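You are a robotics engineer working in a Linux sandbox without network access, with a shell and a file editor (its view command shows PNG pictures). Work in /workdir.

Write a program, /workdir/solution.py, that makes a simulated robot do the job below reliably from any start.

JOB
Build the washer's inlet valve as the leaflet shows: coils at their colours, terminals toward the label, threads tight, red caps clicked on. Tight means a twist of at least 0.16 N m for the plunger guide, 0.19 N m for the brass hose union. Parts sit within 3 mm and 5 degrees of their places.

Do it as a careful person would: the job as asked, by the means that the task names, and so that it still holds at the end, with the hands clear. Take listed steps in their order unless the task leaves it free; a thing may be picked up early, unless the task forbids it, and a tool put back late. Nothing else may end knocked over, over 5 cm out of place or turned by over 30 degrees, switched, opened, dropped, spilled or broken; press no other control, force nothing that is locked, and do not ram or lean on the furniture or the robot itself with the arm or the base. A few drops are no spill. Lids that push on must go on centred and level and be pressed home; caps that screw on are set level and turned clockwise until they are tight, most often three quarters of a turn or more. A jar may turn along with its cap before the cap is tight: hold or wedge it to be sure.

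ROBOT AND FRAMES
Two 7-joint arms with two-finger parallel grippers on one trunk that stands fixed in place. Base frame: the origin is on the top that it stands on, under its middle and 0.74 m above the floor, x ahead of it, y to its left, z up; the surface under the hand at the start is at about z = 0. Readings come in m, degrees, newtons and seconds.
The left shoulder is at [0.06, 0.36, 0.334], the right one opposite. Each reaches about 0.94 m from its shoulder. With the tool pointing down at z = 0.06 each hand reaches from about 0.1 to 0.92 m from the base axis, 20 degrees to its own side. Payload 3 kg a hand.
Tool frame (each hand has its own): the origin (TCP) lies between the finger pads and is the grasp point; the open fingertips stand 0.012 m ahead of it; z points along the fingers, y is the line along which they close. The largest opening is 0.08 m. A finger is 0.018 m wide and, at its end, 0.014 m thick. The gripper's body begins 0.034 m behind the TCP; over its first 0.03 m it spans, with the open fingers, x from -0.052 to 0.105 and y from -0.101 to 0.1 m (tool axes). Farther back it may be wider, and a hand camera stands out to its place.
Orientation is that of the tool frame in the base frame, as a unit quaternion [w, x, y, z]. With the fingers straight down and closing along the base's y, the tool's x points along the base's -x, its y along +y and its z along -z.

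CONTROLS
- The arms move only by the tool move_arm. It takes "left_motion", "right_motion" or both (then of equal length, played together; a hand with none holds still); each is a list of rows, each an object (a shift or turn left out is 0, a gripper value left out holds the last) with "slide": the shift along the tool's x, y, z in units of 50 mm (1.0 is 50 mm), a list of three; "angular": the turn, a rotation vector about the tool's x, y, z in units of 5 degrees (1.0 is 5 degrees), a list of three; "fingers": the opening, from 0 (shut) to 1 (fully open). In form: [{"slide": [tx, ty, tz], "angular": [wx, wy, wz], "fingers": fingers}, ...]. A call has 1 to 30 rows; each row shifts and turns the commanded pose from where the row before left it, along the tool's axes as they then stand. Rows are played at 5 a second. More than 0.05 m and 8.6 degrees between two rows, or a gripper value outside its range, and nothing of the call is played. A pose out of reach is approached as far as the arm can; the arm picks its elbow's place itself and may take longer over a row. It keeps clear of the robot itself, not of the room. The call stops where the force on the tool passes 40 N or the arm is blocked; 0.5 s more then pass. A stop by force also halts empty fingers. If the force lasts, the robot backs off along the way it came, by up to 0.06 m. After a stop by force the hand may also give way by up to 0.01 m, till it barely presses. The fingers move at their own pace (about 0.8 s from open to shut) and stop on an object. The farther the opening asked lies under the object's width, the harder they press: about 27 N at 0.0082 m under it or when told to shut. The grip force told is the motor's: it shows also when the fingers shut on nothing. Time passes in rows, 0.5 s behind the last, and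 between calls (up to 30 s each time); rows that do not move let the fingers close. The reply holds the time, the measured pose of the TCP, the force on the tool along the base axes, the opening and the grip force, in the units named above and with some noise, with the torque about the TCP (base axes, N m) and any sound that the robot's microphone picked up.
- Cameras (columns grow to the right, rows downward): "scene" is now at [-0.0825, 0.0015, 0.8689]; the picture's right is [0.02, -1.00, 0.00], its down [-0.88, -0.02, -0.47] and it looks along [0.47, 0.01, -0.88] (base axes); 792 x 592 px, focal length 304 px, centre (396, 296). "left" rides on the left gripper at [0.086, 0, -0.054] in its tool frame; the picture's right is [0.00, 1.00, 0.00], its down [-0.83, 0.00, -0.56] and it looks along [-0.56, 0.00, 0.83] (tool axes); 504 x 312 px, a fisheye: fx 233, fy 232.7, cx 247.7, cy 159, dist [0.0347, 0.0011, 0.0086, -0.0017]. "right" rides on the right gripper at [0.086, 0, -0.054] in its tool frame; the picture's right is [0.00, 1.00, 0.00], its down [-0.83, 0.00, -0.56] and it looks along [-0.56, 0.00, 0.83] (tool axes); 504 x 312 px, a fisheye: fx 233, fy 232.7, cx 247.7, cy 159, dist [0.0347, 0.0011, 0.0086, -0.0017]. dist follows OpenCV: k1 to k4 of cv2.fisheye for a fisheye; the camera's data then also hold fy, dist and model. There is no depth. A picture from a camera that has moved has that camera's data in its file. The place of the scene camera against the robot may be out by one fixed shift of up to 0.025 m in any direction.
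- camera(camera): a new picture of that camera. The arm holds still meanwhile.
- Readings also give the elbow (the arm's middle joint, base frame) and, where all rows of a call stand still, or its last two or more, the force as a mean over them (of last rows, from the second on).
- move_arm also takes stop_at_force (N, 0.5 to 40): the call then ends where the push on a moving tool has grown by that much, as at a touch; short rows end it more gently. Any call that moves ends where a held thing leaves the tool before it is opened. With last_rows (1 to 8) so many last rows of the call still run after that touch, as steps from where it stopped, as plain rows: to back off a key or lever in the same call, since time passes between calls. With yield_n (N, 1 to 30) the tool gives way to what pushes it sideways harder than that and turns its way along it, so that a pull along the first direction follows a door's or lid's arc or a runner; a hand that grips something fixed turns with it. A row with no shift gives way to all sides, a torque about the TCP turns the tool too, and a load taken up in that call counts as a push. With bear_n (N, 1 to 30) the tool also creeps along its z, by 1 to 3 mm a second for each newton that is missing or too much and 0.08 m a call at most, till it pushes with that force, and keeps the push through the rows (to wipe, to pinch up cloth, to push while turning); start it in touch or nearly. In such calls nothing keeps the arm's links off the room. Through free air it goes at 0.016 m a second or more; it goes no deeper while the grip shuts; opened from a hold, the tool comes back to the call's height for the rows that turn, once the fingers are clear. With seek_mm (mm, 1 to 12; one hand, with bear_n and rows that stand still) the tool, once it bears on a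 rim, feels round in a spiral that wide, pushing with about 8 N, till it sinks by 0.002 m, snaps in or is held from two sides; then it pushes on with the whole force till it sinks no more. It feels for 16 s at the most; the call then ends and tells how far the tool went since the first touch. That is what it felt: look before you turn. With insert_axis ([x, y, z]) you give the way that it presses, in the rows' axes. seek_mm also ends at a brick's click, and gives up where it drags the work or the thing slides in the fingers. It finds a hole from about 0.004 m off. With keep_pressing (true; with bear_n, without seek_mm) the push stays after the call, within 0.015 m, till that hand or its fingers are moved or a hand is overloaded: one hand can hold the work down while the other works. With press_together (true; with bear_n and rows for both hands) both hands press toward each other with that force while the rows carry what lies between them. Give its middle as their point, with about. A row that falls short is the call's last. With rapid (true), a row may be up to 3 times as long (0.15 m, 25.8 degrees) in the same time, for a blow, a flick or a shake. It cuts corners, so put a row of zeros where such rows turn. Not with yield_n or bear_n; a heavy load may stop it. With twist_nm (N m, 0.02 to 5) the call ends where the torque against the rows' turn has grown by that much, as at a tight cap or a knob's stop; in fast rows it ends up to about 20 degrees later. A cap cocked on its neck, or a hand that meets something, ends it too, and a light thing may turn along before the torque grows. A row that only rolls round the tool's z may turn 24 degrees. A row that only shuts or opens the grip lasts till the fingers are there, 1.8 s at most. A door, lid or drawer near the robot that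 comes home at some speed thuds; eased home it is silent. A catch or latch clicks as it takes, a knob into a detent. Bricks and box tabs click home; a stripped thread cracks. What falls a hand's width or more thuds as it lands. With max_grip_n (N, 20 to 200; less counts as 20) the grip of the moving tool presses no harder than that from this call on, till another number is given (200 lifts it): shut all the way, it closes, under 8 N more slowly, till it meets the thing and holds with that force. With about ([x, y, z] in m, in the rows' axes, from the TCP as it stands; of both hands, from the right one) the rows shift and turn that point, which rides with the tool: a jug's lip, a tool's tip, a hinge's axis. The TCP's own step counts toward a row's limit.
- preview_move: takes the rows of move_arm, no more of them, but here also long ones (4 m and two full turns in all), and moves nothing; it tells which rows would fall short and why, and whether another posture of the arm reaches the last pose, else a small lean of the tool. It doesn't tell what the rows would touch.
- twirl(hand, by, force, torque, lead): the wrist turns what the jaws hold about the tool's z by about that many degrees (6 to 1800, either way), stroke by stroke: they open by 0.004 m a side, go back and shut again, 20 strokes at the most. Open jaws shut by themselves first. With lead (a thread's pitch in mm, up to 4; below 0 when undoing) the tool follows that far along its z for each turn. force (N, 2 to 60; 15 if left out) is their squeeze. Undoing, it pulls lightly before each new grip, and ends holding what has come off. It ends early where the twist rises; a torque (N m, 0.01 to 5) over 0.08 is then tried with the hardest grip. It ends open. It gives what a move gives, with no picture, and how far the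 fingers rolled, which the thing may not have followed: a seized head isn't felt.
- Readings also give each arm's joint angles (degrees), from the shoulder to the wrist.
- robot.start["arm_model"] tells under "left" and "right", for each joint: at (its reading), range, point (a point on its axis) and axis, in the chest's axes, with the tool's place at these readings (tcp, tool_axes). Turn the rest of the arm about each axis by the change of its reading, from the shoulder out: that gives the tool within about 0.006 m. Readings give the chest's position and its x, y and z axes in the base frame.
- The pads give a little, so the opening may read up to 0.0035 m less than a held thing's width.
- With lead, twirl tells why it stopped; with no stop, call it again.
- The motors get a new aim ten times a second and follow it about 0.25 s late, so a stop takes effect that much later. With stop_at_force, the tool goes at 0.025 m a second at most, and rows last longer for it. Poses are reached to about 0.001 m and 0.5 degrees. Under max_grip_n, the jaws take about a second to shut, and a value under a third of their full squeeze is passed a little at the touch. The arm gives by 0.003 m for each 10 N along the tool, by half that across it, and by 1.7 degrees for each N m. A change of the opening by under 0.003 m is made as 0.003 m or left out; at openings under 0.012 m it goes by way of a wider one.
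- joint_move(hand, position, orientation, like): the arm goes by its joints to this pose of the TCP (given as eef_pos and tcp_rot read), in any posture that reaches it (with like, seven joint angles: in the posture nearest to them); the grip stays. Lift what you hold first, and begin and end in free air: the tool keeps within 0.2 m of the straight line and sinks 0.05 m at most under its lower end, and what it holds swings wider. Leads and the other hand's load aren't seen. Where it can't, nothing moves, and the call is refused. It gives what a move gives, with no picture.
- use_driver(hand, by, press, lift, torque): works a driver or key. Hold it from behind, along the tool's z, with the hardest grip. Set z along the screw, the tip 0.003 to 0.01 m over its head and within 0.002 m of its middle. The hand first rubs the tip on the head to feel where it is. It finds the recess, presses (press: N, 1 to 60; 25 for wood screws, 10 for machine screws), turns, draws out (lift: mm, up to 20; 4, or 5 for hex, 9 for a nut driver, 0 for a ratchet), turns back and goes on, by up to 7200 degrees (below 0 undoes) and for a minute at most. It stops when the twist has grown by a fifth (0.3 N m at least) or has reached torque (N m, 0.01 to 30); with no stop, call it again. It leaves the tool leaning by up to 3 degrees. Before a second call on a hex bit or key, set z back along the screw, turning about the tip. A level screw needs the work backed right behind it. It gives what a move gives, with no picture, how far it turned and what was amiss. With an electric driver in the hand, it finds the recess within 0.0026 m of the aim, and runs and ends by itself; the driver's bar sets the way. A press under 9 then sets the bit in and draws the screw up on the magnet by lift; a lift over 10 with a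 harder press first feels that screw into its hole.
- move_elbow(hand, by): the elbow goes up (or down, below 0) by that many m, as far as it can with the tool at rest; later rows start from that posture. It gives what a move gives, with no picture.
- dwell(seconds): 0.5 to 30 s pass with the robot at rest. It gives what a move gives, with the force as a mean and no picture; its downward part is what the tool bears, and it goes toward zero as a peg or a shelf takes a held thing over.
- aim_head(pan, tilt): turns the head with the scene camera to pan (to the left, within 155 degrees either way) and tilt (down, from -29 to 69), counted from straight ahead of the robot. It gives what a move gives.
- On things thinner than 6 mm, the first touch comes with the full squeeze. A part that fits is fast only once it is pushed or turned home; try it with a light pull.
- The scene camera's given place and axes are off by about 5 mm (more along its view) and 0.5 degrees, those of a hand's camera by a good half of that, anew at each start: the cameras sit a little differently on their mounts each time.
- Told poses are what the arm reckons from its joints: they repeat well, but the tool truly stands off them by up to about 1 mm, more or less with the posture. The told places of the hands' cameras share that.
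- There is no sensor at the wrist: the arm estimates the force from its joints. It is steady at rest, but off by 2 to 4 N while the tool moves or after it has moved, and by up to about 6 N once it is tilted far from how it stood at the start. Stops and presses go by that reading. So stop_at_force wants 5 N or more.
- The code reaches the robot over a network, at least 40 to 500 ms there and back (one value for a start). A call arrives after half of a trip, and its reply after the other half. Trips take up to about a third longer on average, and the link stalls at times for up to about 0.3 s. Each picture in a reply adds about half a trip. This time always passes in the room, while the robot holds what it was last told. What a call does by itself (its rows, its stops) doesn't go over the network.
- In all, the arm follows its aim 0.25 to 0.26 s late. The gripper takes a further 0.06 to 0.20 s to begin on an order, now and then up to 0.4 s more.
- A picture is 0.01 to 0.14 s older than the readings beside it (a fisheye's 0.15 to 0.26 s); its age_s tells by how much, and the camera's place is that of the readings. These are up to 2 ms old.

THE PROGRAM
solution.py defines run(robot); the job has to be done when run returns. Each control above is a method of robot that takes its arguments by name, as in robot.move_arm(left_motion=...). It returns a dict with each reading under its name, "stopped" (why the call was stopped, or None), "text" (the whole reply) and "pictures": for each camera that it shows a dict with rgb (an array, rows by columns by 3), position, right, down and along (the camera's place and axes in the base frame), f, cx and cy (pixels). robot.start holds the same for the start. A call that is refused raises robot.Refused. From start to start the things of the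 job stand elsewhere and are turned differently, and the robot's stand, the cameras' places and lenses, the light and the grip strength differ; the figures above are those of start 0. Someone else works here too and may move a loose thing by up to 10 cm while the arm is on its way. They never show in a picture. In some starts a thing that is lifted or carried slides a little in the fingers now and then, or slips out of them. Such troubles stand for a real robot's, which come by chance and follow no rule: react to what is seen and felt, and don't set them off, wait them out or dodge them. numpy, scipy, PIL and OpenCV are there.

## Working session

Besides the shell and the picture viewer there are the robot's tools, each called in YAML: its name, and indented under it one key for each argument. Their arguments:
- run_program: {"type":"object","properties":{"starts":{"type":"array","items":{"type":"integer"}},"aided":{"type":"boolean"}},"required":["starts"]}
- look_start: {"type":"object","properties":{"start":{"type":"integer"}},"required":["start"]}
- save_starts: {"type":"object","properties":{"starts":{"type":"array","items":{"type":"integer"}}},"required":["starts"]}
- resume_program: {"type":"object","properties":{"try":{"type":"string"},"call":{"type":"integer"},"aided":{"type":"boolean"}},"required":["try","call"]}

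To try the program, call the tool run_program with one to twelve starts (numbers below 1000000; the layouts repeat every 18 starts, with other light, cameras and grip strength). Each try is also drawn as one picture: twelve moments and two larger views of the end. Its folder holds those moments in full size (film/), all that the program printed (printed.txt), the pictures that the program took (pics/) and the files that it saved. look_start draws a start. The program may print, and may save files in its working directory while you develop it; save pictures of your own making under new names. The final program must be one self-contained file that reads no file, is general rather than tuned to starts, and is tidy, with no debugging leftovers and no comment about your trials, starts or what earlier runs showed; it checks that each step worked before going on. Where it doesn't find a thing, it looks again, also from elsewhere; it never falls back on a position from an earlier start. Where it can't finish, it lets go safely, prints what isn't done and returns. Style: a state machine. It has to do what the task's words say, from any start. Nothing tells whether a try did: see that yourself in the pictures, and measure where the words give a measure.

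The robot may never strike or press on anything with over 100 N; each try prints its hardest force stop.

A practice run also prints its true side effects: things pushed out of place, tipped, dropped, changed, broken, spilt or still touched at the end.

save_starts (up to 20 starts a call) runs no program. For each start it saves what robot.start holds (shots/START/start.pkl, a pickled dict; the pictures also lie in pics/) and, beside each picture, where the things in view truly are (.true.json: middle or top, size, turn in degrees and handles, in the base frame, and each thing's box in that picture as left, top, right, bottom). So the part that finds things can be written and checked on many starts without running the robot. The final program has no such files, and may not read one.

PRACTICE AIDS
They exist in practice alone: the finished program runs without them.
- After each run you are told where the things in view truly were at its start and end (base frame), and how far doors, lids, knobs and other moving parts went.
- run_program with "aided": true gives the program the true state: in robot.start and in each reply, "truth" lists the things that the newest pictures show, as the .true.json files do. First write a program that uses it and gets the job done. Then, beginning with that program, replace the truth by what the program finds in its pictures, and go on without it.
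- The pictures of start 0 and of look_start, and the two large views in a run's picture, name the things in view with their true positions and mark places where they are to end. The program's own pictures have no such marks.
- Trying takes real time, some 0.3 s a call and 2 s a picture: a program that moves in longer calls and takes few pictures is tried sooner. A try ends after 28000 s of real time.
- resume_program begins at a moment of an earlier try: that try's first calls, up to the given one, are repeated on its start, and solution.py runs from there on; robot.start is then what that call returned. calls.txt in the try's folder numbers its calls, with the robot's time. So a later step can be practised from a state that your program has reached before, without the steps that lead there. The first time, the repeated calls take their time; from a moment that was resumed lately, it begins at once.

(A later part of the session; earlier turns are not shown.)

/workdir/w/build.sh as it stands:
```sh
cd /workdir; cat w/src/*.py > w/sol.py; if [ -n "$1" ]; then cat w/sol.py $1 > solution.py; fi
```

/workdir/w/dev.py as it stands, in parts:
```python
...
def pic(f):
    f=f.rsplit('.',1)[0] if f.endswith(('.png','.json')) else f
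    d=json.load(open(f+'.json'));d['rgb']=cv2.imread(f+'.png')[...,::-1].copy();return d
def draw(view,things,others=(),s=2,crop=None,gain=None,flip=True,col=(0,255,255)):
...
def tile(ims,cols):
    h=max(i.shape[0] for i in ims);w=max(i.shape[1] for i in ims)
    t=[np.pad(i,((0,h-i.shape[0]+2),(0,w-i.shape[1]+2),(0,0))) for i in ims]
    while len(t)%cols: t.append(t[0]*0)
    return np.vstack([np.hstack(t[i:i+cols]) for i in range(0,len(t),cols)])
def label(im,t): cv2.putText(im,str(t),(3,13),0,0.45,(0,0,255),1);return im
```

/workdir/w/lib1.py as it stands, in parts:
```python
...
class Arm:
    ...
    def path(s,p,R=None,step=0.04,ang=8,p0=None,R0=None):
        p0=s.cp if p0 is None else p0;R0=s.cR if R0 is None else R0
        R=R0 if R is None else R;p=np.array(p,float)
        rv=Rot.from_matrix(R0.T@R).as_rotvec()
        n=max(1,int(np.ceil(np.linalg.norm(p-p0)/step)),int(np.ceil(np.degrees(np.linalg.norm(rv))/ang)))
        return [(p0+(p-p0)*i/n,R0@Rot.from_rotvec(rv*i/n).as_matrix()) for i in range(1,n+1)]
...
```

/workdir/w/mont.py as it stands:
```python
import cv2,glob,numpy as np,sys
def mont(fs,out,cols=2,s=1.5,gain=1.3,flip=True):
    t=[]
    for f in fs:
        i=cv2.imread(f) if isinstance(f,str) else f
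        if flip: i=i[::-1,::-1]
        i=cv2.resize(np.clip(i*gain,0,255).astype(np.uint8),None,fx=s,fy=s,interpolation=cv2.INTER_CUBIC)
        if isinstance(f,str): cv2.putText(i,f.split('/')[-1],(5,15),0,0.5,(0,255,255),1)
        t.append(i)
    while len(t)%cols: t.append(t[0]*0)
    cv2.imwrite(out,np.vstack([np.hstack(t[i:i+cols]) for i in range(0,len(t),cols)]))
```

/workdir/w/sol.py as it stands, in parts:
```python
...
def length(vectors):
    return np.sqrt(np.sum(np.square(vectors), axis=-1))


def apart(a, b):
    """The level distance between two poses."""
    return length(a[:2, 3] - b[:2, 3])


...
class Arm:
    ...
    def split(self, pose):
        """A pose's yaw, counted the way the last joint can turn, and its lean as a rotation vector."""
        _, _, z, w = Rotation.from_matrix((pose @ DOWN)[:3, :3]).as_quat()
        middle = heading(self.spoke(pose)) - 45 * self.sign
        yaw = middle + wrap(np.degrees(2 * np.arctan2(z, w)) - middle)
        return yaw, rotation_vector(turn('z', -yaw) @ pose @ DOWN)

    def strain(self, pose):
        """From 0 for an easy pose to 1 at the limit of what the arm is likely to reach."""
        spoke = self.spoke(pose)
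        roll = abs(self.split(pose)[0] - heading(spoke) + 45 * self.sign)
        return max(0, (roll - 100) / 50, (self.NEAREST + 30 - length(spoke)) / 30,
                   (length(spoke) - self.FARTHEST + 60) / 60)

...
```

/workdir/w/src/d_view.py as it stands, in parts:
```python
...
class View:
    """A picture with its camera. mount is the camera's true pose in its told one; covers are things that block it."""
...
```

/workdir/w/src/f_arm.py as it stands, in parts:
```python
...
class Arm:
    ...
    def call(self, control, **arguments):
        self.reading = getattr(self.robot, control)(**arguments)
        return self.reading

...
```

```bash
cd /workdir; cat w/src/d_view.py w/src/e_room.py w/src/f_arm.py; cat w/r_data.py; cat w/dev.py; cat w/show.sh
```

```text
# ---------------------------------------------------------------- seeing

def ramp(value, zero, one):
    return np.clip((value - zero) / (one - zero), 0, 1)


class View:
    """A picture with its camera. mount is the camera's true pose in its told one; covers are things that block it."""

    def __init__(self, picture, mount=None, covers=()):
        axes = np.array([picture['right'], picture['down'], picture['along']], float).T
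        self.told = shift(*np.array(picture['position']) * 1000)
        self.told[:3, :3] = Rotation.from_matrix(axes).as_matrix()
        self.remount(np.eye(4) if mount is None else mount)
        self.covers = list(covers)
        self.focal = np.array([picture['f'], picture.get('fy', picture['f'])])
        self.centre = np.array([picture['cx'], picture['cy']])
        self.dist = np.array(picture['dist']) if picture.get('model') == 'fisheye' else None
        self.rgb = np.asarray(picture['rgb'])
        self.size = np.array(self.rgb.shape[1::-1])
        self._maps = {}

    def remount(self, mount):
        self.pose = self.told @ mount
        self.eye = self.pose[:3, 3]

    def pixels(self, local):
        """Where points given in the camera's axes show."""
        off = np.hypot(local[..., 0], local[..., 1]) + 1e-9
        if self.dist is None:
            scale = 1 / np.maximum(local[..., 2], 1e-3)
        else:
            angle = np.arctan2(off, local[..., 2])
            scale = angle * (1 + angle ** 2 * np.polyval(self.dist[::-1], np.minimum(angle, 1.4) ** 2)) / off
        return local[..., :2] * scale[..., None] * self.focal + self.centre

    def project(self, points):
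        return self.pixels((np.asarray(points, float) - self.eye) @ self.pose[:3, :3])

    def shows(self, pixels, border=3):
        inside = np.all((pixels >= border) & (pixels <= self.size - 1 - border), axis=-1)
        return inside if self.dist is None else inside & (length(pixels - self.centre) < 1.15 * self.focal[0])

    def map(self, name):
        """A picture derived from this one: 'tone', 'grain' or the likeness to a paint."""
        if name not in self._maps:
            self._maps[name] = self._derive(name).astype(np.float32)
        return self._maps[name]

    def _derive(self, name):
        if name == 'rgb':
            return self.rgb
        if name == 'tone':
            return np.log(cv2.GaussianBlur(self.rgb.astype(np.float32), (0, 0), 0.6) + 25)
        if name == 'grain':
            gx, gy = (cv2.Scharr(self.map('tone'), cv2.CV_32F, *order, scale=1 / 32) for order in ((1, 0), (0, 1)))
            xx, yy, xy = (cv2.GaussianBlur((a * b).mean(2), (0, 0), 0.6) for a, b in ((gx, gx), (gy, gy), (gx, gy)))
            return np.dstack([xx - yy, 2 * xy]) / (xx + yy + 0.025 ** 2)[..., None]
        tone = self.map('tone').mean(2)
        lighter = tone - cv2.GaussianBlur(tone, (0, 0), 15)
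        if name == 'light':
            return ramp(lighter, -0.1, 0.25)
        if name == 'dark':
            return ramp(lighter, 0.1, -0.25)

    def sample(self, name, pixels):
        pixels = np.asarray(pixels, np.float32)
        grid = pixels.reshape(len(pixels), -1, 2)
        values = cv2.remap(self.map(name), grid, None, cv2.INTER_LINEAR, borderMode=cv2.BORDER_REPLICATE)
        return values.reshape(pixels.shape[:-1] + values.shape[2:])

    def visible(self, thing, rows, others):
        """The rows (points first) of a thing that show, with their pixels."""
        rows = rows[~thing.shape.hides(rows[:, :3], apply(inverse(thing.pose), self.eye))]
        points = apply(thing.pose, rows[:, :3])
        pixels = self.project(points)
        keep = self.shows(pixels)
        for other in others:
            keep &= ~other.hides(points, self.eye)
        return rows[keep], pixels[keep]

    def edges(self, thing, others=()):
        """The visible edge rows of a thing, with their pixels and their normals in the picture."""
        rows, pixels = self.visible(thing, thing.shape.outline(apply(inverse(thing.pose), self.eye)), others)
        along = self.project(apply(thing.pose, rows[:, :3] + 0.1 * rows[:, 3:6])) - pixels
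        return rows, pixels, along[:, ::-1] * (1, -1) / (length(along)[:, None] + 1e-9)

    def template(self, thing, others=(), most=None):
        """What a thing would show: pixels of edges with their doubled normals, and pixels of paints."""
        _, pixels, normals = self.edges(thing, others)
        double = np.column_stack([normals[:, 0] ** 2 - normals[:, 1] ** 2, 2 * normals[:, 0] * normals[:, 1]])
        skin, spots = self.visible(thing, thing.shape.skin[thing.shape.skin[:, 3] >= 0], others)
        step = 1 + len(pixels) // most if most else 1
        paints = [(paint, spots[skin[:, 3] == number]) for number, paint in enumerate(thing.shape.paints)]
        paints = [(paint, at[::1 + 3 * len(at) // most if most else 1]) for paint, at in paints if len(at)]
        return pixels[::step], double[::step], paints

    def match(self, template, offsets):
        """How well a template's edges and paints agree with the picture at each offset, from 0 to 1."""
        pixels, double, paints = template
        if len(pixels) < 8:
            return np.zeros(len(offsets)), np.zeros(len(offsets))
        edge = np.einsum('npk,pk->n', self.sample('grain', offsets[:, None] + pixels), double) / len(pixels)
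        paint = [self.sample(name, offsets[:, None] + at).mean(1) for name, at in paints]
        return edge, np.mean(paint, axis=0) if paint else np.ones(len(offsets))

    def trace(self, thing, others, reach):
        """Pairs each edge point of a thing with the picture's edge within reach pixels across it.

        Gives the edge rows, the pixels found, the normals and a weight for each."""
        rows, pixels, normals = self.edges(thing, others)
        if not len(rows):
            return rows, pixels, normals, np.zeros(0)
        steps = np.arange(-np.ceil(reach) - 1, np.ceil(reach) + 1.1, 0.5)
        across = pixels[:, None] + steps[:, None] * normals[:, None]
        along = 0.7 * normals[:, None, ::-1] * (1, -1)
        colour = sum(self.sample('rgb', across + side * along) for side in (-1, 0, 1)) / 3
        slope = length(colour[:, 2:] - colour[:, :-2])
        before, here, after = slope[:, :-2], slope[:, 1:-1], slope[:, 2:]
        offset = steps[2:-2] + 0.25 * np.clip((before - after) / np.minimum(before - 2 * here + after, -1e-6), -1, 1)
        contrast = here / (colour.mean((1, 2))[:, None] + 25)
        merit = np.sqrt(contrast) * np.exp(-(offset / reach) ** 2) * (here >= before) * (here >= after)
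        best = np.arange(len(rows)), merit.argmax(1)
        weight = (merit[best] > 0) * contrast[best] ** 2 / (contrast[best] ** 2 + 0.1 ** 2)
        return rows, pixels + offset[best][:, None] * normals, normals, weight


def fit(thing, views, spread, others=(), reaches=(3, 2, 1.2, 1.2), mount=None):
    """Moves a thing onto its edges in the views.

    spread tells how far it is likely to be off along and about the base axes. With mount, the camera's mount is fitted
    too, and given back."""
    spread = np.concatenate([spread, [3, 3, 3, 0.4, 0.4, 0.4] if mount is not None else np.zeros(6)])
    free, step = np.flatnonzero(spread), np.zeros(12)
    start, pivot = thing.pose, shift(*thing.pose[:3, 3])

    def place(step):
        thing.pose = pivot @ nudge(step[:6]) @ inverse(pivot) @ start
        if mount is not None:
            for view in views:
                view.remount(mount @ nudge(step[6:]))

    def errors(step):
        place(step)
        return np.concatenate([np.sum((view.project(apply(thing.pose, rows[:, :3])) - found) * normals, axis=1)
                               for view, (rows, found, normals, _) in zip(views, traces)])

    for reach in reaches:
        traces = [view.trace(thing, [*others, *view.covers], reach) for view in views]
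        weight = np.concatenate([trace[3] for trace in traces])
        error = errors(step)
        slopes = np.column_stack([(errors(step + 0.01 * np.eye(12)[k]) - error) / 0.01 for k in free])
        change = np.zeros(len(free))
        for _ in range(6):
            weighted = slopes.T * weight / (1 + ((error + slopes @ change) / (0.5 * reach)) ** 2)
            change = -np.linalg.solve(weighted @ slopes + np.diag(spread[free] ** -2.0),
                                      weighted @ error + step[free] / spread[free] ** 2)
        step[free] += change
        place(step)
    return None if mount is None else mount @ nudge(step[6:])


def scan(view, shape, attitude, low, high, step, tile):
    """Scores a shape at every level place between two corners. Gives the places and their scores."""
    xs, ys = (np.arange(a, b + step / 2, step) for a, b in zip(low, high))
    places = np.dstack([*np.meshgrid(xs, ys, indexing='ij'), np.zeros((len(xs), len(ys)))])
    scores = np.full(places.shape[:2], np.nan)
    anchor = apply(attitude, shape.skin[:, :3].mean(0))
    anchors = view.project(places + anchor)
    shown = view.shows(anchors, 8)
    cells = max(1, int(tile / step))
    for i, j in itertools.product(range(0, len(xs), cells), range(0, len(ys), cells)):
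        block = np.s_[i:i + cells, j:j + cells]
        if shown[block].any():
            middle = places[block][shown[block]].mean(0)
            template = view.template(Thing(shape, shift(*middle) @ attitude), most=90)
            edge, paint = view.match(template, anchors[block][shown[block]] - view.project(middle + anchor))
            scores[block][shown[block]] = edge * paint
    return places, scores


# ---------------------------------------------------------------- room to move

DOWN = turn('y', 180)
LENS = np.array([86.0, 0.0, -54.0])
LENS_AXIS = np.array([-0.56, 0.0, 0.83])


def tool_pose(point, yaw=0.0, tilt=0.0):
    """The tool pointing down; a positive tilt swings the fingers toward the side of the hand's camera."""
    return shift(*point) @ turn('z', yaw) @ turn('y', tilt) @ DOWN


def fingers_shape(opening):
    shape = Shape(1.0)
    for side in (-1, 1):
        for inner, outer, z in ((0, 14.5, (3, 12)), (0, 17, (-5, 3)), (5, 21.5, (-14, -5)), (8, 27, (-34, -14))):
            shape.box((-9, 9), sorted(side * (opening / 2 + np.array([inner, outer]))), z, edges=None)
    return shape


def palm_shape():
    shape = Shape(2.0)
    for x, y, z in (((-20, 20), 102, (-60, -34)), ((-30, 30), 102, (-110, -60)), ((-52, -20), 18, (-90, -45)),
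                    ((70, 105), 13, (-80, -46)), ((20, 80), 9, (-100, -66))):
        shape.box(x, (-y, y), z, edges=None)
    return shape.cone(52, (-200, -110), rims=())


PALM = palm_shape().skin[:, :3]


def hand_points(opening):
    return np.vstack([PALM, fingers_shape(opening).skin[:, :3]])


class Relief:
    """The height of everything on the bench, on a grid of 1 mm, also grown sideways by a margin."""
    ORIGIN, SIZE = np.array([-100, -1100]), (900, 2200)

    def __init__(self, things, wall=None):
        self.grids = {0: np.zeros(self.SIZE, np.float32)}
        for thing in things:
            solids = [list(itertools.product(*spans)) for spans in thing.shape.boxes]
            solids += [np.vstack([Shape.circle(r0, z0, (x, y), 2)[0], Shape.circle(r1, z1, (x, y), 2)[0]])
                       for x, y, r0, r1, z0, z1 in thing.shape.cones]
            for solid in solids:
                self._raise(apply(thing.pose, solid))
        if wall is not None:
            x, y = np.ogrid[:self.SIZE[0], :self.SIZE[1]]
            behind = (x + self.ORIGIN[0] - wall[0, 3]) * wall[0, 0] + (y + self.ORIGIN[1] - wall[1, 3]) * wall[1, 0]
            np.maximum(self.grids[0], np.clip(behind * LEAFLET_SLOPE, 0, LEAFLET_HEIGHT), out=self.grids[0])

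    def _raise(self, corners):
        cells = corners[:, :2] - self.ORIGIN
        low = np.clip(np.floor(cells.min(0)).astype(int), 0, self.SIZE)
        high = np.clip(np.ceil(cells.max(0)).astype(int) + 1, 0, self.SIZE)
        part = self.grids[0][low[0]:high[0], low[1]:high[1]]
        if part.size:
            mask = np.zeros(part.shape, np.uint8)
            cv2.fillConvexPoly(mask, cv2.convexHull(np.round((cells - low)[:, ::-1] * 16).astype(np.int32)), 1, shift=4)
            np.maximum(part, mask * corners[:, 2].max(), out=part)

    def height(self, points, margin=0):
        if margin not in self.grids:
            disc = cv2.getStructuringElement(cv2.MORPH_ELLIPSE, (2 * margin + 1, 2 * margin + 1))
            self.grids[margin] = cv2.dilate(self.grids[0], disc)
        cells = np.clip(np.round(points[..., :2] - self.ORIGIN).astype(int), 0, np.array(self.SIZE) - 1)
        return self.grids[margin][cells[..., 0], cells[..., 1]]

    def gap(self, points, margin=0):
        """How far the points could sink before one of them touches."""
        return np.min(points[..., 2] - self.height(points, margin))


# ---------------------------------------------------------------- the arms

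class Trouble(Exception):
    """A step did not go as planned."""


class Arm:
    NEAREST, FARTHEST = 275, 790      # the wrist's level distance from the shoulder that the arm works in
    WRIST = np.array([0.0, 0.0, -207.0])

    def __init__(self, robot, side):
        self.robot, self.side = robot, side
        self.sign = 1 if side == 'left' else -1
        self.shoulder = np.array([60.0, 360.0 * self.sign])
        self.reading = robot.start
        self.mount = None

    def call(self, control, **arguments):
        self.reading = getattr(self.robot, control)(**arguments)
        return self.reading

    @property
    def pose(self):
        w, x, y, z = self.reading[f'{self.side}_tcp_rot']
        pose = shift(*np.array(self.reading[f'{self.side}_eef_pos']) * 1000)
        pose[:3, :3] = Rotation.from_quat([x, y, z, w]).as_matrix()
        return pose

    @property
    def opening(self):
        return self.reading[f'{self.side}_gripper_width'] * 1000

    def look(self):
        picture = self.call('camera', camera=self.side)['pictures'][self.side]
        return View(picture, self.mount, [Thing(fingers_shape(self.opening), self.pose)])

    def spoke(self, pose):
        """The level way from the shoulder to the wrist."""
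        return apply(pose, self.WRIST)[:2] - self.shoulder

    def split(self, pose):
        """A pose's yaw, counted the way the last joint can turn, and its lean as a rotation vector."""
        _, _, z, w = Rotation.from_matrix((pose @ DOWN)[:3, :3]).as_quat()
        middle = heading(self.spoke(pose)) - 45 * self.sign
        yaw = middle + wrap(np.degrees(2 * np.arctan2(z, w)) - middle)
        return yaw, rotation_vector(turn('z', -yaw) @ pose @ DOWN)

    def strain(self, pose):
        """From 0 for an easy pose to 1 at the limit of what the arm is likely to reach."""
        spoke = self.spoke(pose)
        roll = abs(self.split(pose)[0] - heading(spoke) + 45 * self.sign)
        return max(0, (roll - 100) / 50, (self.NEAREST + 30 - length(spoke)) / 30,
                   (length(spoke) - self.FARTHEST + 60) / 60)

    def line(self, start, goal, step=45.0, angle=8.0):
        """The poses along the straight way from start to goal."""
        (yaw0, lean0), (yaw1, lean1) = self.split(start), self.split(goal)
        way = goal[:3, 3] - start[:3, 3]
        count = int(np.ceil(max(1e-3, length(way) / step, np.hypot(yaw1 - yaw0, length(lean1 - lean0)) / angle)))
        return [shift(*start[:3, 3] + share * way) @ turn('z', yaw0 + share * (yaw1 - yaw0))
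                @ nudge([0, 0, 0, *lean0 + share * (lean1 - lean0)]) @ DOWN
                for share in np.arange(1, count + 1) / count]

    def route(self, start, goal, relief, points, lowest=0.0):
        """Up, across and down to goal, so that the points, which ride with the tool, pass over everything."""
        across, ends = [], min(length(self.spoke(start)), length(self.spoke(goal)), self.NEAREST + 10)
        for pose in self.line(start, goal, 15, 4)[:-1]:
            spoke = self.spoke(pose)
            across.append(shift(*spoke * max(0, ends / length(spoke) - 1)) @ pose)
        across = [start, *across, goal]
        level = max(lowest, *(pose[2, 3] + 12 - relief.gap(apply(pose, points), 9) for pose in across))
        stops = [shift(z=max(0, level - pose[2, 3])) @ pose for pose in across[:-1:2] + [goal]]
        poses = [start]
        for stop in stops + [goal]:
            if np.abs(stop - poses[-1]).max() > 1e-3:
                poses += self.line(poses[-1], stop, 45, 8.4)
        return poses[1:]

    def rows(self, poses, opening=None):
        rows, last = [], self.pose
        for pose in poses:
            step = inverse(last) @ pose
            rows.append({'slide': (step[:3, 3] / 50).tolist(), 'angular': (rotation_vector(step) / 5).tolist()})
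            if opening is not None:
                rows[-1]['fingers'] = float(np.clip(opening / 80, 0, 1))
            last = pose
        return rows

    def follow(self, poses, opening=None, **options):
        """Plays the poses. Gives why it was stopped, or None."""
        rows = self.rows(poses, opening)
        for first in range(0, len(rows), 30):
            if self.call('move_arm', **{f'{self.side}_motion': rows[first:first + 30]}, **options)['stopped']:
                return self.reading['stopped']
        return None


def viewpoint(arm,target,distance,yaw,tilt):
    pose=tool_pose((0,0,0),yaw,tilt)
    return shift(*np.array(target)-apply(pose,LENS+distance*(LENS_AXIS+np.array([0.1,0,0.05]))))@pose
def run(robot):
    L,R=Arm(robot,'left'),Arm(robot,'right');V=valve_shape();rel=Relief([]);H=hand_points(80)
    def go(A,g,low=0):
        p=A.route(A.pose,g,rel,H,low);st=A.follow(p+[g,g],80)
        if st or length(A.pose[:3,3]-g[:3,3])>4: print('SHORT',A.side,g[:3,3].round(),A.pose[:3,3].round(),st,A.reading[A.side+'_joint angles'])
    def find(pic):
        P,S=scan(View(pic),V,np.eye(4),(200,-750),(600,750),3,100);S=np.nan_to_num(S);i=np.unravel_index(S.argmax(),S.shape);return S[i],P[i]
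    go(L,tool_pose((330,620,330),40))
    sc,v=find(robot.start['pictures']['scene'])
    if sc<0.28:
        go(R,tool_pose((420,-50,380),40));sc,v=find(robot.camera(camera='scene')['pictures']['scene'])
    print('valve',sc,v)
    for k,(dx,dy,z) in enumerate([(0,0,200),(10,45,160),(20,-45,160),(40,0,160),(-10,0,150)]):
        mid=heading(v[:2]-R.shoulder)+45
        yaw=mid+[-130,-65,0,65,130][k]
        go(R,tool_pose((v[0]+dx,v[1]+dy,z),yaw),200 if k==0 else 0);R.look()
    for dx,dy in [(-130,240),(40,240),(40,-240),(-130,-240)]:
        t=np.array([v[0]+dx,v[1]+dy,0]);c=[]
        for yaw in range(-180,180,15):
            for tilt in (0,15):
                g=viewpoint(R,t,250,yaw,tilt)
                if R.strain(g)<0.5 and g[0,3]<470 and length(g[:2,3]-L.shoulder)>250: c.append((abs(R.split(g)[0]-R.split(R.pose)[0])+apart(g,R.pose)+tilt*3,yaw,tilt,g))
        g=min(c,key=lambda x:x[0])[3];go(R,g);R.look()
    robot.camera(camera='scene')
import sys,json,glob,time,pickle,os
sys.path.insert(0,'/workdir/w')
os.system('bash /workdir/w/build.sh')
from sol import *
import sol
np.set_printoptions(suppress=True,precision=2,linewidth=170)
def pic(f):
    f=f.rsplit('.',1)[0] if f.endswith(('.png','.json')) else f
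    d=json.load(open(f+'.json'));d['rgb']=cv2.imread(f+'.png')[...,::-1].copy();return d
def draw(view,things,others=(),s=2,crop=None,gain=None,flip=True,col=(0,255,255)):
    im=view.rgb[...,::-1].astype(np.float32)
    if crop is not None:
        c=view.project(crop[0]).astype(int);r=crop[1]
        im=cv2.getRectSubPix(im,(2*r+1,2*r+1),(float(c[0]),float(c[1])));o=c-r
    else: o=np.zeros(2)
    g=gain or 230/np.percentile(im,98)
    im=cv2.resize(np.clip(im*g,0,255).astype(np.uint8),None,fx=s,fy=s,interpolation=cv2.INTER_CUBIC)
    for t in things:
        _,px,_=view.edges(t,others)
        for p in ((px-o+0.5)*s-0.5): cv2.circle(im,(int(round(p[0])),int(round(p[1]))),0 if s<5 else 1,col,-1)
    return im[::-1,::-1].copy() if flip and view.dist is not None else im
def tile(ims,cols):
    h=max(i.shape[0] for i in ims);w=max(i.shape[1] for i in ims)
    t=[np.pad(i,((0,h-i.shape[0]+2),(0,w-i.shape[1]+2),(0,0))) for i in ims]
    while len(t)%cols: t.append(t[0]*0)
    return np.vstack([np.hstack(t[i:i+cols]) for i in range(0,len(t),cols)])
def label(im,t): cv2.putText(im,str(t),(3,13),0,0.45,(0,0,255),1);return im
cd /workdir; f=$(ls -d runs/* | tail -1); echo $f; cut -c1-260 $f/printed.txt | head -${1:-100}; date;  python3 - <<F
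import sys;sys.path.insert(0,'w')
from mont import *
fs=sorted(glob.glob('$f/pics/*t.png'))[2:]
if fs: mont(fs[-${2:-15}:],'w/a.png',cols=3,s=1)
F
```

```bash
cd /workdir; python3 - <<'E'
p='w/src/f_arm.py';s=open(p).read()
s=s.replace("picture = self.call('camera', camera=self.side)['pictures'][self.side]","picture = self.robot.camera(camera=self.side)['pictures'][self.side]")
open(p,'w').write(s)
E
bash w/build.sh w/r_data.py; cat w/t1.py; cat runs/019_start1/calls.txt | cut -c1-200 | head
```

```text
from dev import *
V=valve_shape()
for s in range(18):
    v=View(pic(f'shots/{s}/pics/000_scene'));t=time.time()
    best=[]
    for yaw in (-6,0,6):
        P,S=scan(v,V,turn('z',yaw),(200,-750),(600,750),3,100)
        S=np.nan_to_num(S);i=np.unravel_index(S.argmax(),S.shape)
        S2=S.copy();S2[length(P-P[i])<50]=0
        best.append((round(S[i],2),yaw,P[i][:2].tolist(),round(S2.max(),2)))
    print(s,max(best),round(time.time()-t,1))
1 5.2 s move_arm
2 10.0 s move_arm
3 10.2 s camera
```

run_program:
  starts: [1]

```text
start 1: the program crashed; ended at 23 s after 11 calls; force stops 0; side effects: none; picture: runs/020_start1/film.png
truly, at the start (base frame, m): rubber diaphragm middle [0.168, 0.264, 0.011], turned 99.0 degrees; steel plunger middle [0.199, 0.202, 0.021], turned 99.0 degrees; blue coil middle [0.271, -0.294, 0.017], turned -94.0 degrees; rubber diaphragm middle [0.213, 0.271, 0.011], turned 99.0 degrees; steel plunger middle [0.248, 0.21, 0.021], turned 99.0 degrees; yellow coil middle [0.345, -0.308, 0.017], turned -108.0 degrees; rubber diaphragm middle [0.259, 0.278, 0.011], turned 99.0 degrees; steel plunger middle [0.297, 0.218, 0.021], turned 99.0 degrees; green coil middle [0.196, -0.278, 0.017], turned -98.0 degrees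; clamp bar middle [0.461, 0.012, 0.017], turned -90.0 degrees; flow limiter middle [0.311, 0.287, 0.017], turned 99.0 degrees; mesh strainer middle [0.366, 0.229, 0.015], turned 99.0 degrees; plunger guide middle [0.206, -0.213, 0.033], turned 78.0 degrees; plunger guide middle [0.271, -0.226, 0.033], turned 78.0 degrees; plunger guide middle [0.335, -0.24, 0.033], turned 78.0 degrees; push cap middle [0.402, -0.254, 0.012], turned 78.0 degrees
truly, at the end (base frame, m): rubber diaphragm middle [0.168, 0.264, 0.011], turned 99.0 degrees; steel plunger middle [0.199, 0.202, 0.021], turned 99.0 degrees; blue coil middle [0.271, -0.294, 0.017], turned -94.0 degrees; rubber diaphragm middle [0.213, 0.271, 0.011], turned 99.0 degrees; steel plunger middle [0.248, 0.21, 0.021], turned 99.0 degrees; yellow coil middle [0.345, -0.308, 0.017], turned -108.0 degrees; rubber diaphragm middle [0.259, 0.278, 0.011], turned 99.0 degrees; steel plunger middle [0.297, 0.218, 0.021], turned 99.0 degrees; green coil middle [0.196, -0.278, 0.017], turned -98.0 degrees; clamp bar middle [0.461, 0.012, 0.017], turned -90.0 degrees; flow limiter middle [0.311, 0.287, 0.017], turned 99.0 degrees; mesh strainer middle [0.366, 0.229, 0.015], turned 99.0 degrees; plunger guide middle [0.206, -0.213, 0.033], turned 78.0 degrees; plunger guide middle [0.271, -0.226, 0.033], turned 78.0 degrees; plunger guide middle [0.335, -0.24, 0.033], turned 78.0 degrees; push cap middle [0.402, -0.254, 0.012], turned 78.0 degrees
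valve 0.4778430692076189 [350.  15.   0.]
Traceback (most recent call last):
  File "solution.py", line 605, in run
    g=min(c,key=lambda x:x[0])[3];go(R,g);R.look()
      ~~~^^^^^^^^^^^^^^^^^^^^^
ValueError: min() iterable argument is empty
```

```bash
cd /workdir; python3 - <<'E'
p='w/r_data.py';s=open(p).read()
s=s.replace("if R.strain(g)<0.5 and g[0,3]<470 and length(g[:2,3]-L.shoulder)>250: c.append((abs(R.split(g)[0]-R.split(R.pose)[0])+apart(g,R.pose)+tilt*3,yaw,tilt,g))",
"c.append((abs(R.split(g)[0]-R.split(R.pose)[0])+apart(g,R.pose)+tilt*3+1e4*(max(0,R.strain(g)-0.4)+max(0,g[0,3]-470)/50+max(0,250-length(g[:2,3]-L.shoulder))/50),yaw,tilt,g))")
s=s.replace("for tilt in (0,15):","for tilt in (0,15,30):")
open(p,'w').write(s)
E
bash w/build.sh w/r_data.py
```

```text
(no output)
```

run_program:
  starts: [1]

```text
start 1: the program ran to its end; ended at 41 s after 21 calls; force stops 0; side effects: none; picture: runs/021_start1/film.png
truly, at the start (base frame, m): rubber diaphragm middle [0.168, 0.264, 0.011], turned 99.0 degrees; steel plunger middle [0.199, 0.202, 0.021], turned 99.0 degrees; blue coil middle [0.271, -0.294, 0.017], turned -94.0 degrees; rubber diaphragm middle [0.213, 0.271, 0.011], turned 99.0 degrees; steel plunger middle [0.248, 0.21, 0.021], turned 99.0 degrees; yellow coil middle [0.345, -0.308, 0.017], turned -108.0 degrees; rubber diaphragm middle [0.259, 0.278, 0.011], turned 99.0 degrees; steel plunger middle [0.297, 0.218, 0.021], turned 99.0 degrees; green coil middle [0.196, -0.278, 0.017], turned -98.0 degrees; clamp bar middle [0.461, 0.012, 0.017], turned -90.0 degrees; flow limiter middle [0.311, 0.287, 0.017], turned 99.0 degrees; mesh strainer middle [0.366, 0.229, 0.015], turned 99.0 degrees; plunger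 guide middle [0.206, -0.213, 0.033], turned 78.0 degrees; plunger guide middle [0.271, -0.226, 0.033], turned 78.0 degrees; plunger guide middle [0.335, -0.24, 0.033], turned 78.0 degrees; push cap middle [0.402, -0.254, 0.012], turned 78.0 degrees
truly, at the end (base frame, m): rubber diaphragm middle [0.168, 0.264, 0.011], turned 99.0 degrees; steel plunger middle [0.199, 0.202, 0.021], turned 99.0 degrees; blue coil middle [0.271, -0.294, 0.017], turned -94.0 degrees; rubber diaphragm middle [0.213, 0.271, 0.011], turned 99.0 degrees; steel plunger middle [0.248, 0.21, 0.021], turned 99.0 degrees; yellow coil middle [0.345, -0.308, 0.017], turned -108.0 degrees; rubber diaphragm middle [0.259, 0.278, 0.011], turned 99.0 degrees; steel plunger middle [0.297, 0.218, 0.021], turned 99.0 degrees; green coil middle [0.196, -0.278, 0.017], turned -98.0 degrees; clamp bar middle [0.461, 0.012, 0.017], turned -90.0 degrees; flow limiter middle [0.311, 0.287, 0.017], turned 99.0 degrees; mesh strainer middle [0.366, 0.229, 0.015], turned 99.0 degrees; plunger guide middle [0.206, -0.213, 0.033], turned 78.0 degrees; plunger guide middle [0.271, -0.226, 0.033], turned 78.0 degrees; plunger guide middle [0.335, -0.24, 0.033], turned 78.0 degrees; push cap middle [0.402, -0.254, 0.012], turned 78.0 degrees
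valve 0.4778430692076189 [350.  15.   0.]
```

run_program:
  starts: [3,5,7,8,10,13,15]

```text
start 3: the program ran to its end; ended at 37 s after 20 calls; force stops 0; side effects: none; picture: runs/022_start3/film.png
truly, at the start (base frame, m): rubber diaphragm middle [0.164, 0.201, 0.011], turned 77.0 degrees; blue coil middle [0.326, -0.355, 0.017], turned -80.0 degrees; rubber diaphragm middle [0.209, 0.191, 0.011], turned 77.0 degrees; yellow coil middle [0.402, -0.35, 0.017], turned -94.0 degrees; rubber diaphragm middle [0.254, 0.181, 0.011], turned 77.0 degrees; steel plunger middle [0.267, 0.11, 0.021], turned 77.0 degrees; green coil middle [0.25, -0.358, 0.017], turned -84.0 degrees; clamp bar middle [0.481, -0.059, 0.017], turned -101.0 degrees; flow limiter middle [0.306, 0.169, 0.017], turned 77.0 degrees; mesh strainer middle [0.335, 0.095, 0.015], turned 77.0 degrees; plunger guide middle [0.244, -0.292, 0.033], turned 92.0 degrees; plunger guide middle [0.31, -0.29, 0.033], turned 92.0 degrees; plunger guide middle [0.376, -0.287, 0.033], turned 92.0 degrees; push cap middle [0.444, -0.284, 0.012], turned 92.0 degrees; push cap middle [0.454, -0.344, 0.012], turned 92.0 degrees; brass hose union middle [0.357, 0.158, 0.032], turned 77.0 degrees
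truly, at the end (base frame, m): rubber diaphragm middle [0.164, 0.201, 0.011], turned 77.0 degrees; blue coil middle [0.326, -0.355, 0.017], turned -80.0 degrees; rubber diaphragm middle [0.209, 0.191, 0.011], turned 77.0 degrees; yellow coil middle [0.402, -0.35, 0.017], turned -94.0 degrees; rubber diaphragm middle [0.254, 0.181, 0.011], turned 77.0 degrees; green coil middle [0.25, -0.358, 0.017], turned -84.0 degrees; clamp bar middle [0.481, -0.059, 0.017], turned -101.0 degrees; flow limiter middle [0.306, 0.169, 0.017], turned 77.0 degrees; mesh strainer middle [0.335, 0.095, 0.015], turned 77.0 degrees; plunger guide middle [0.244, -0.292, 0.033], turned 92.0 degrees; plunger guide middle [0.31, -0.29, 0.033], turned 92.0 degrees; plunger guide middle [0.376, -0.287, 0.033], turned 92.0 degrees; push cap middle [0.444, -0.284, 0.012], turned 92.0 degrees; push cap middle [0.454, -0.344, 0.012], turned 92.0 degrees; brass hose union middle [0.357, 0.158, 0.032], turned 77.0 degrees; grey coil tray middle [0.34, -0.323, 0.006], turned -88.0 degrees
valve 0.37212966261003716 [362. -90.   0.]

start 5: the program ran to its end; ended at 39 s after 21 calls; force stops 0; side effects: none; picture: runs/022_start5/film.png
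truly, at the start (base frame, m): rubber diaphragm middle [0.199, 0.24, 0.011], turned 96.0 degrees; steel plunger middle [0.225, 0.176, 0.021], turned 96.0 degrees; blue coil middle [0.3, -0.275, 0.017], turned -77.0 degrees; rubber diaphragm middle [0.245, 0.244, 0.011], turned 96.0 degrees; steel plunger middle [0.275, 0.181, 0.021], turned 96.0 degrees; yellow coil middle [0.376, -0.267, 0.017], turned -91.0 degrees; rubber diaphragm middle [0.291, 0.249, 0.011], turned 96.0 degrees; steel plunger middle [0.325, 0.186, 0.021], turned 96.0 degrees; green coil middle [0.225, -0.281, 0.017], turned -81.0 degrees; clamp bar middle [0.471, 0.002, 0.017], turned -98.0 degrees; flow limiter middle [0.344, 0.254, 0.017], turned 96.0 degrees; mesh strainer middle [0.395, 0.192, 0.015], turned 96.0 degrees; plunger guide middle [0.216, -0.216, 0.033], turned 95.0 degrees; plunger guide middle [0.281, -0.21, 0.033], turned 95.0 degrees; plunger guide middle [0.347, -0.205, 0.033], turned 95.0 degrees; push cap middle [0.415, -0.199, 0.012], turned 95.0 degrees
truly, at the end (base frame, m): rubber diaphragm middle [0.199, 0.24, 0.011], turned 96.0 degrees; steel plunger middle [0.225, 0.176, 0.021], turned 96.0 degrees; blue coil middle [0.3, -0.275, 0.017], turned -77.0 degrees; rubber diaphragm middle [0.245, 0.244, 0.011], turned 96.0 degrees; steel plunger middle [0.275, 0.181, 0.021], turned 96.0 degrees; yellow coil middle [0.376, -0.267, 0.017], turned -91.0 degrees; rubber diaphragm middle [0.291, 0.249, 0.011], turned 96.0 degrees; steel plunger middle [0.325, 0.186, 0.021], turned 96.0 degrees; green coil middle [0.225, -0.281, 0.017], turned -81.0 degrees; clamp bar middle [0.471, 0.002, 0.017], turned -98.0 degrees; flow limiter middle [0.344, 0.254, 0.017],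 turned 96.0 degrees; mesh strainer middle [0.395, 0.192, 0.015], turned 96.0 degrees; plunger guide middle [0.216, -0.216, 0.033], turned 95.0 degrees; plunger guide middle [0.281, -0.21, 0.033], turned 95.0 degrees; plunger guide middle [0.347, -0.205, 0.033], turned 95.0 degrees; push cap middle [0.415, -0.199, 0.012], turned 95.0 degrees
valve 0.5011340758287819 [359. -12.   0.]

start 7: the program ran to its end; ended at 41 s after 21 calls; force stops 0; side effects: none; picture: runs/022_start7/film.png
truly, at the start (base frame, m): rubber diaphragm middle [0.179, 0.256, 0.011], turned 90.0 degrees; steel plunger middle [0.2, 0.19, 0.021], turned 90.0 degrees; blue coil middle [0.347, -0.285, 0.017], turned -64.0 degrees; rubber diaphragm middle [0.225, 0.256, 0.011], turned 90.0 degrees; steel plunger middle [0.25, 0.19, 0.021], turned 90.0 degrees; yellow coil middle [0.418, -0.26, 0.017], turned -78.0 degrees; rubber diaphragm middle [0.271, 0.256, 0.011], turned 90.0 degrees; steel plunger middle [0.3, 0.19, 0.021], turned 90.0 degrees; green coil middle [0.274, -0.308, 0.017], turned -68.0 degrees; clamp bar middle [0.471, 0.053, 0.017], turned -82.0 degrees; flow limiter middle [0.324, 0.257, 0.017], turned 90.0 degrees; mesh strainer middle [0.37, 0.191, 0.015], turned 90.0 degrees; plunger guide middle [0.251, -0.247, 0.033], turned 108.0 degrees; plunger guide middle [0.313, -0.226, 0.033], turned 108.0 degrees; plunger guide middle [0.376, -0.206, 0.033], turned 108.0 degrees; push cap middle [0.441, -0.185, 0.012], turned 108.0 degrees
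truly, at the end (base frame, m): rubber diaphragm middle [0.179, 0.256, 0.011], turned 90.0 degrees; steel plunger middle [0.2, 0.19, 0.021], turned 90.0 degrees; blue coil middle [0.347, -0.285, 0.017], turned -64.0 degrees; rubber diaphragm middle [0.225, 0.256, 0.011], turned 90.0 degrees; steel plunger middle [0.25, 0.19, 0.021], turned 90.0 degrees; yellow coil middle [0.418, -0.26, 0.017], turned -78.0 degrees; rubber diaphragm middle [0.271, 0.256, 0.011], turned 90.0 degrees; steel plunger middle [0.3, 0.19, 0.021], turned 90.0 degrees; green coil middle [0.274, -0.308, 0.017], turned -68.0 degrees; clamp bar middle [0.471, 0.053, 0.017], turned -82.0 degrees; flow limiter middle [0.324, 0.257, 0.017], turned 90.0 degrees; mesh strainer middle [0.37, 0.191, 0.015], turned 90.0 degrees; plunger guide middle [0.251, -0.247, 0.033], turned 108.0 degrees; plunger guide middle [0.313, -0.226, 0.033], turned 108.0 degrees; plunger guide middle [0.376, -0.206, 0.033], turned 108.0 degrees; push cap middle [0.441, -0.185, 0.012], turned 108.0 degrees
valve 0.4545535144300959 [353.  18.   0.]

start 8: the program ran to its end; ended at 37 s after 20 calls; force stops 0; side effects: none; picture: runs/022_start8/film.png
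truly, at the start (base frame, m): rubber diaphragm middle [0.226, 0.308, 0.011], turned 86.0 degrees; steel plunger middle [0.241, 0.24, 0.021], turned 86.0 degrees; blue coil middle [0.242, -0.26, 0.017], turned -87.0 degrees; rubber diaphragm middle [0.272, 0.304, 0.011], turned 86.0 degrees; steel plunger middle [0.291, 0.237, 0.021], turned 86.0 degrees; yellow coil middle [0.317, -0.265, 0.017], turned -101.0 degrees; rubber diaphragm middle [0.317, 0.301, 0.011], turned 86.0 degrees; steel plunger middle [0.341, 0.233, 0.021], turned 86.0 degrees; green coil middle [0.166, -0.253, 0.017], turned -91.0 degrees; clamp bar middle [0.466, 0.015, 0.017], turned -96.0 degrees; flow limiter middle [0.37, 0.298, 0.017], turned 86.0 degrees; mesh strainer middle [0.411, 0.229, 0.015], turned 86.0 degrees; plunger guide middle [0.168, -0.187, 0.033], turned 85.0 degrees; plunger guide middle [0.234, -0.193, 0.033], turned 85.0 degrees; plunger guide middle [0.3, -0.199, 0.033], turned 85.0 degrees; push cap middle [0.367, -0.205, 0.012], turned 85.0 degrees
truly, at the end (base frame, m): rubber diaphragm middle [0.226, 0.308, 0.011], turned 86.0 degrees; steel plunger middle [0.241, 0.24, 0.021], turned 86.0 degrees; blue coil middle [0.242, -0.26, 0.017], turned -87.0 degrees; rubber diaphragm middle [0.272, 0.304, 0.011], turned 86.0 degrees; steel plunger middle [0.291, 0.237, 0.021], turned 86.0 degrees; yellow coil middle [0.317, -0.265, 0.017], turned -101.0 degrees; rubber diaphragm middle [0.317, 0.301, 0.011], turned 86.0 degrees; steel plunger middle [0.341, 0.233, 0.021], turned 86.0 degrees; green coil middle [0.166, -0.253, 0.017], turned -91.0 degrees; clamp bar middle [0.466, 0.015, 0.017], turned -96.0 degrees; flow limiter middle [0.37, 0.298, 0.017],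 turned 86.0 degrees; mesh strainer middle [0.411, 0.229, 0.015], turned 86.0 degrees; plunger guide middle [0.168, -0.187, 0.033], turned 85.0 degrees; plunger guide middle [0.234, -0.193, 0.033], turned 85.0 degrees; plunger guide middle [0.3, -0.199, 0.033], turned 85.0 degrees; push cap middle [0.367, -0.205, 0.012], turned 85.0 degrees
valve 0.3762495976243904 [383.  12.   0.]

start 10: the program ran to its end; ended at 44 s after 21 calls; force stops 0; side effects: none; picture: runs/022_start10/film.png
truly, at the start (base frame, m): rubber diaphragm middle [0.28, 0.349, 0.011], turned 91.0 degrees; steel plunger middle [0.301, 0.284, 0.021], turned 91.0 degrees; blue coil middle [0.276, -0.196, 0.017], turned -94.0 degrees; rubber diaphragm middle [0.326, 0.35, 0.011], turned 91.0 degrees; steel plunger middle [0.351, 0.284, 0.021], turned 91.0 degrees; yellow coil middle [0.35, -0.21, 0.017], turned -108.0 degrees; rubber diaphragm middle [0.372, 0.351, 0.011], turned 91.0 degrees; steel plunger middle [0.401, 0.285, 0.021], turned 91.0 degrees; green coil middle [0.201, -0.179, 0.017], turned -98.0 degrees; clamp bar middle [0.471, 0.073, 0.017], turned -99.0 degrees; flow limiter middle [0.425, 0.351, 0.017], turned 91.0 degrees; mesh strainer middle [0.471, 0.286, 0.015], turned 91.0 degrees; plunger guide middle [0.212, -0.115, 0.033], turned 78.0 degrees; plunger guide middle [0.276, -0.128, 0.033], turned 78.0 degrees; plunger guide middle [0.341, -0.142, 0.033], turned 78.0 degrees; push cap middle [0.407, -0.156, 0.012], turned 78.0 degrees
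truly, at the end (base frame, m): rubber diaphragm middle [0.28, 0.349, 0.011], turned 91.0 degrees; steel plunger middle [0.301, 0.284, 0.021], turned 91.0 degrees; blue coil middle [0.276, -0.196, 0.017], turned -94.0 degrees; rubber diaphragm middle [0.326, 0.35, 0.011], turned 91.0 degrees; steel plunger middle [0.351, 0.284, 0.021], turned 91.0 degrees; yellow coil middle [0.35, -0.21, 0.017], turned -108.0 degrees; rubber diaphragm middle [0.372, 0.351, 0.011], turned 91.0 degrees; steel plunger middle [0.401, 0.285, 0.021], turned 91.0 degrees; green coil middle [0.201, -0.179, 0.017], turned -98.0 degrees; clamp bar middle [0.471, 0.073, 0.017], turned -99.0 degrees; flow limiter middle [0.425, 0.351, 0.017], turned 91.0 degrees; mesh strainer middle [0.471, 0.286, 0.015], turned 91.0 degrees; plunger guide middle [0.212, -0.115, 0.033], turned 78.0 degrees; plunger guide middle [0.276, -0.128, 0.033], turned 78.0 degrees; plunger guide middle [0.341, -0.142, 0.033], turned 78.0 degrees; push cap middle [0.407, -0.156, 0.012], turned 78.0 degrees
valve 0.40202598631040853 [383.  93.   0.]

start 13: the program ran to its end; ended at 35 s after 20 calls; force stops 0; side effects: none; picture: runs/022_start13/film.png
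truly, at the start (base frame, m): rubber diaphragm middle [0.223, 0.292, 0.011], turned 85.0 degrees; blue coil middle [0.337, -0.286, 0.017], turned -72.0 degrees; rubber diaphragm middle [0.269, 0.288, 0.011], turned 85.0 degrees; yellow coil middle [0.412, -0.271, 0.017], turned -86.0 degrees; rubber diaphragm middle [0.315, 0.285, 0.011], turned 85.0 degrees; steel plunger middle [0.338, 0.217, 0.021], turned 85.0 degrees; green coil middle [0.262, -0.299, 0.017], turned -76.0 degrees; clamp bar middle [0.468, 0.038, 0.017], turned -82.0 degrees; flow limiter middle [0.368, 0.28, 0.017], turned 85.0 degrees; mesh strainer middle [0.407, 0.211, 0.015], turned 85.0 degrees; plunger guide middle [0.247, -0.236, 0.033], turned 100.0 degrees; plunger guide middle [0.312, -0.224, 0.033], turned 100.0 degrees; plunger guide middle [0.377, -0.212, 0.033], turned 100.0 degrees; push cap middle [0.444, -0.199, 0.012], turned 100.0 degrees; push cap middle [0.462, -0.257, 0.012], turned 100.0 degrees; brass hose union middle [0.42, 0.276, 0.032], turned 85.0 degrees
truly, at the end (base frame, m): rubber diaphragm middle [0.223, 0.292, 0.011], turned 85.0 degrees; blue coil middle [0.337, -0.286, 0.017], turned -72.0 degrees; rubber diaphragm middle [0.269, 0.288, 0.011], turned 85.0 degrees; yellow coil middle [0.412, -0.271, 0.017], turned -86.0 degrees; rubber diaphragm middle [0.315, 0.285, 0.011], turned 85.0 degrees; steel plunger middle [0.338, 0.217, 0.021], turned 85.0 degrees; green coil middle [0.262, -0.299, 0.017], turned -76.0 degrees; clamp bar middle [0.468, 0.038, 0.017], turned -82.0 degrees; flow limiter middle [0.368, 0.28, 0.017], turned 85.0 degrees; mesh strainer middle [0.407, 0.211, 0.015], turned 85.0 degrees; plunger guide middle [0.247, -0.236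, 0.033], turned 100.0 degrees; plunger guide middle [0.312, -0.224, 0.033], turned 100.0 degrees; plunger guide middle [0.377, -0.212, 0.033], turned 100.0 degrees; push cap middle [0.444, -0.199, 0.012], turned 100.0 degrees; push cap middle [0.462, -0.257, 0.012], turned 100.0 degrees; brass hose union middle [0.42, 0.276, 0.032], turned 85.0 degrees
valve 0.4383898964410251 [389.   3.   0.]

start 15: the program ran to its end; ended at 48 s after 22 calls; force stops 0; side effects: none; picture: runs/022_start15/film.png
truly, at the start (base frame, m): rubber diaphragm middle [0.227, -0.205, 0.011], turned 80.0 degrees; steel plunger middle [0.235, -0.273, 0.021], turned 80.0 degrees; blue coil middle [0.245, -0.776, 0.017], turned -84.0 degrees; rubber diaphragm middle [0.272, -0.213, 0.011], turned 80.0 degrees; steel plunger middle [0.284, -0.282, 0.021], turned 80.0 degrees; yellow coil middle [0.321, -0.777, 0.017], turned -98.0 degrees; rubber diaphragm middle [0.318, -0.221, 0.011], turned 80.0 degrees; steel plunger middle [0.333, -0.291, 0.021], turned 80.0 degrees; green coil middle [0.169, -0.773, 0.017], turned -88.0 degrees; clamp bar middle [0.471, -0.526, 0.017], turned -92.0 degrees; flow limiter middle [0.37, -0.23, 0.017], turned 80.0 degrees; mesh strainer middle [0.402, -0.303, 0.015], turned 80.0 degrees; plunger guide middle [0.167, -0.707, 0.033], turned 88.0 degrees; plunger guide middle [0.233, -0.709, 0.033], turned 88.0 degrees; plunger guide middle [0.299, -0.712, 0.033], turned 88.0 degrees; push cap middle [0.367, -0.714, 0.012], turned 88.0 degrees
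truly, at the end (base frame, m): rubber diaphragm middle [0.227, -0.205, 0.011], turned 80.0 degrees; steel plunger middle [0.235, -0.273, 0.021], turned 80.0 degrees; blue coil middle [0.245, -0.776, 0.017], turned -84.0 degrees; rubber diaphragm middle [0.272, -0.213, 0.011], turned 80.0 degrees; steel plunger middle [0.284, -0.282, 0.021], turned 80.0 degrees; yellow coil middle [0.321, -0.777, 0.017], turned -98.0 degrees; rubber diaphragm middle [0.318, -0.221, 0.011], turned 80.0 degrees; steel plunger middle [0.333, -0.291, 0.021], turned 80.0 degrees; green coil middle [0.169, -0.773, 0.017], turned -88.0 degrees; clamp bar middle [0.471, -0.526, 0.017], turned -92.0 degrees; flow limiter middle [0.37, -0.23, 0.017], turned 80.0 degrees; mesh strainer middle [0.402, -0.303, 0.015], turned 80.0 degrees; plunger guide middle [0.167, -0.707, 0.033], turned 88.0 degrees; plunger guide middle [0.233, -0.709, 0.033], turned 88.0 degrees; plunger guide middle [0.299, -0.712, 0.033], turned 88.0 degrees; push cap middle [0.367, -0.714, 0.012], turned 88.0 degrees
valve 0.25804895871237693 [ 362. -489.    0.]
```

```bash
cd /workdir; ls runs/021_start1 runs/021_start1/pics; bash w/show.sh 20 9 >/dev/null; python3 - <<'E'
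import sys;sys.path.insert(0,'w')
from dev import *
fs=sorted(glob.glob('runs/021_start1/pics/*right.png'))[1:]
cv2.imwrite('w/a.png',tile([label(draw(View(pic(f)),[],s=1.25),f[-14:]) for f in fs],3))
E
```

```text
runs/021_start1:
calls.txt
film
film.png
pics
printed.txt
solution.py

runs/021_start1/pics:
000_left.json
000_left.png
000_right.json
000_right.png
000_scene.json
000_scene.png
004_right.json
004_right.png
007_right.json
007_right.png
009_right.json
009_right.png
012_right.json
012_right.png
014_right.json
014_right.png
018_right.json
018_right.png
020_right.json
020_right.png
023_right.json
023_right.png
025_right.json
025_right.png
026_scene.json
026_scene.png
```

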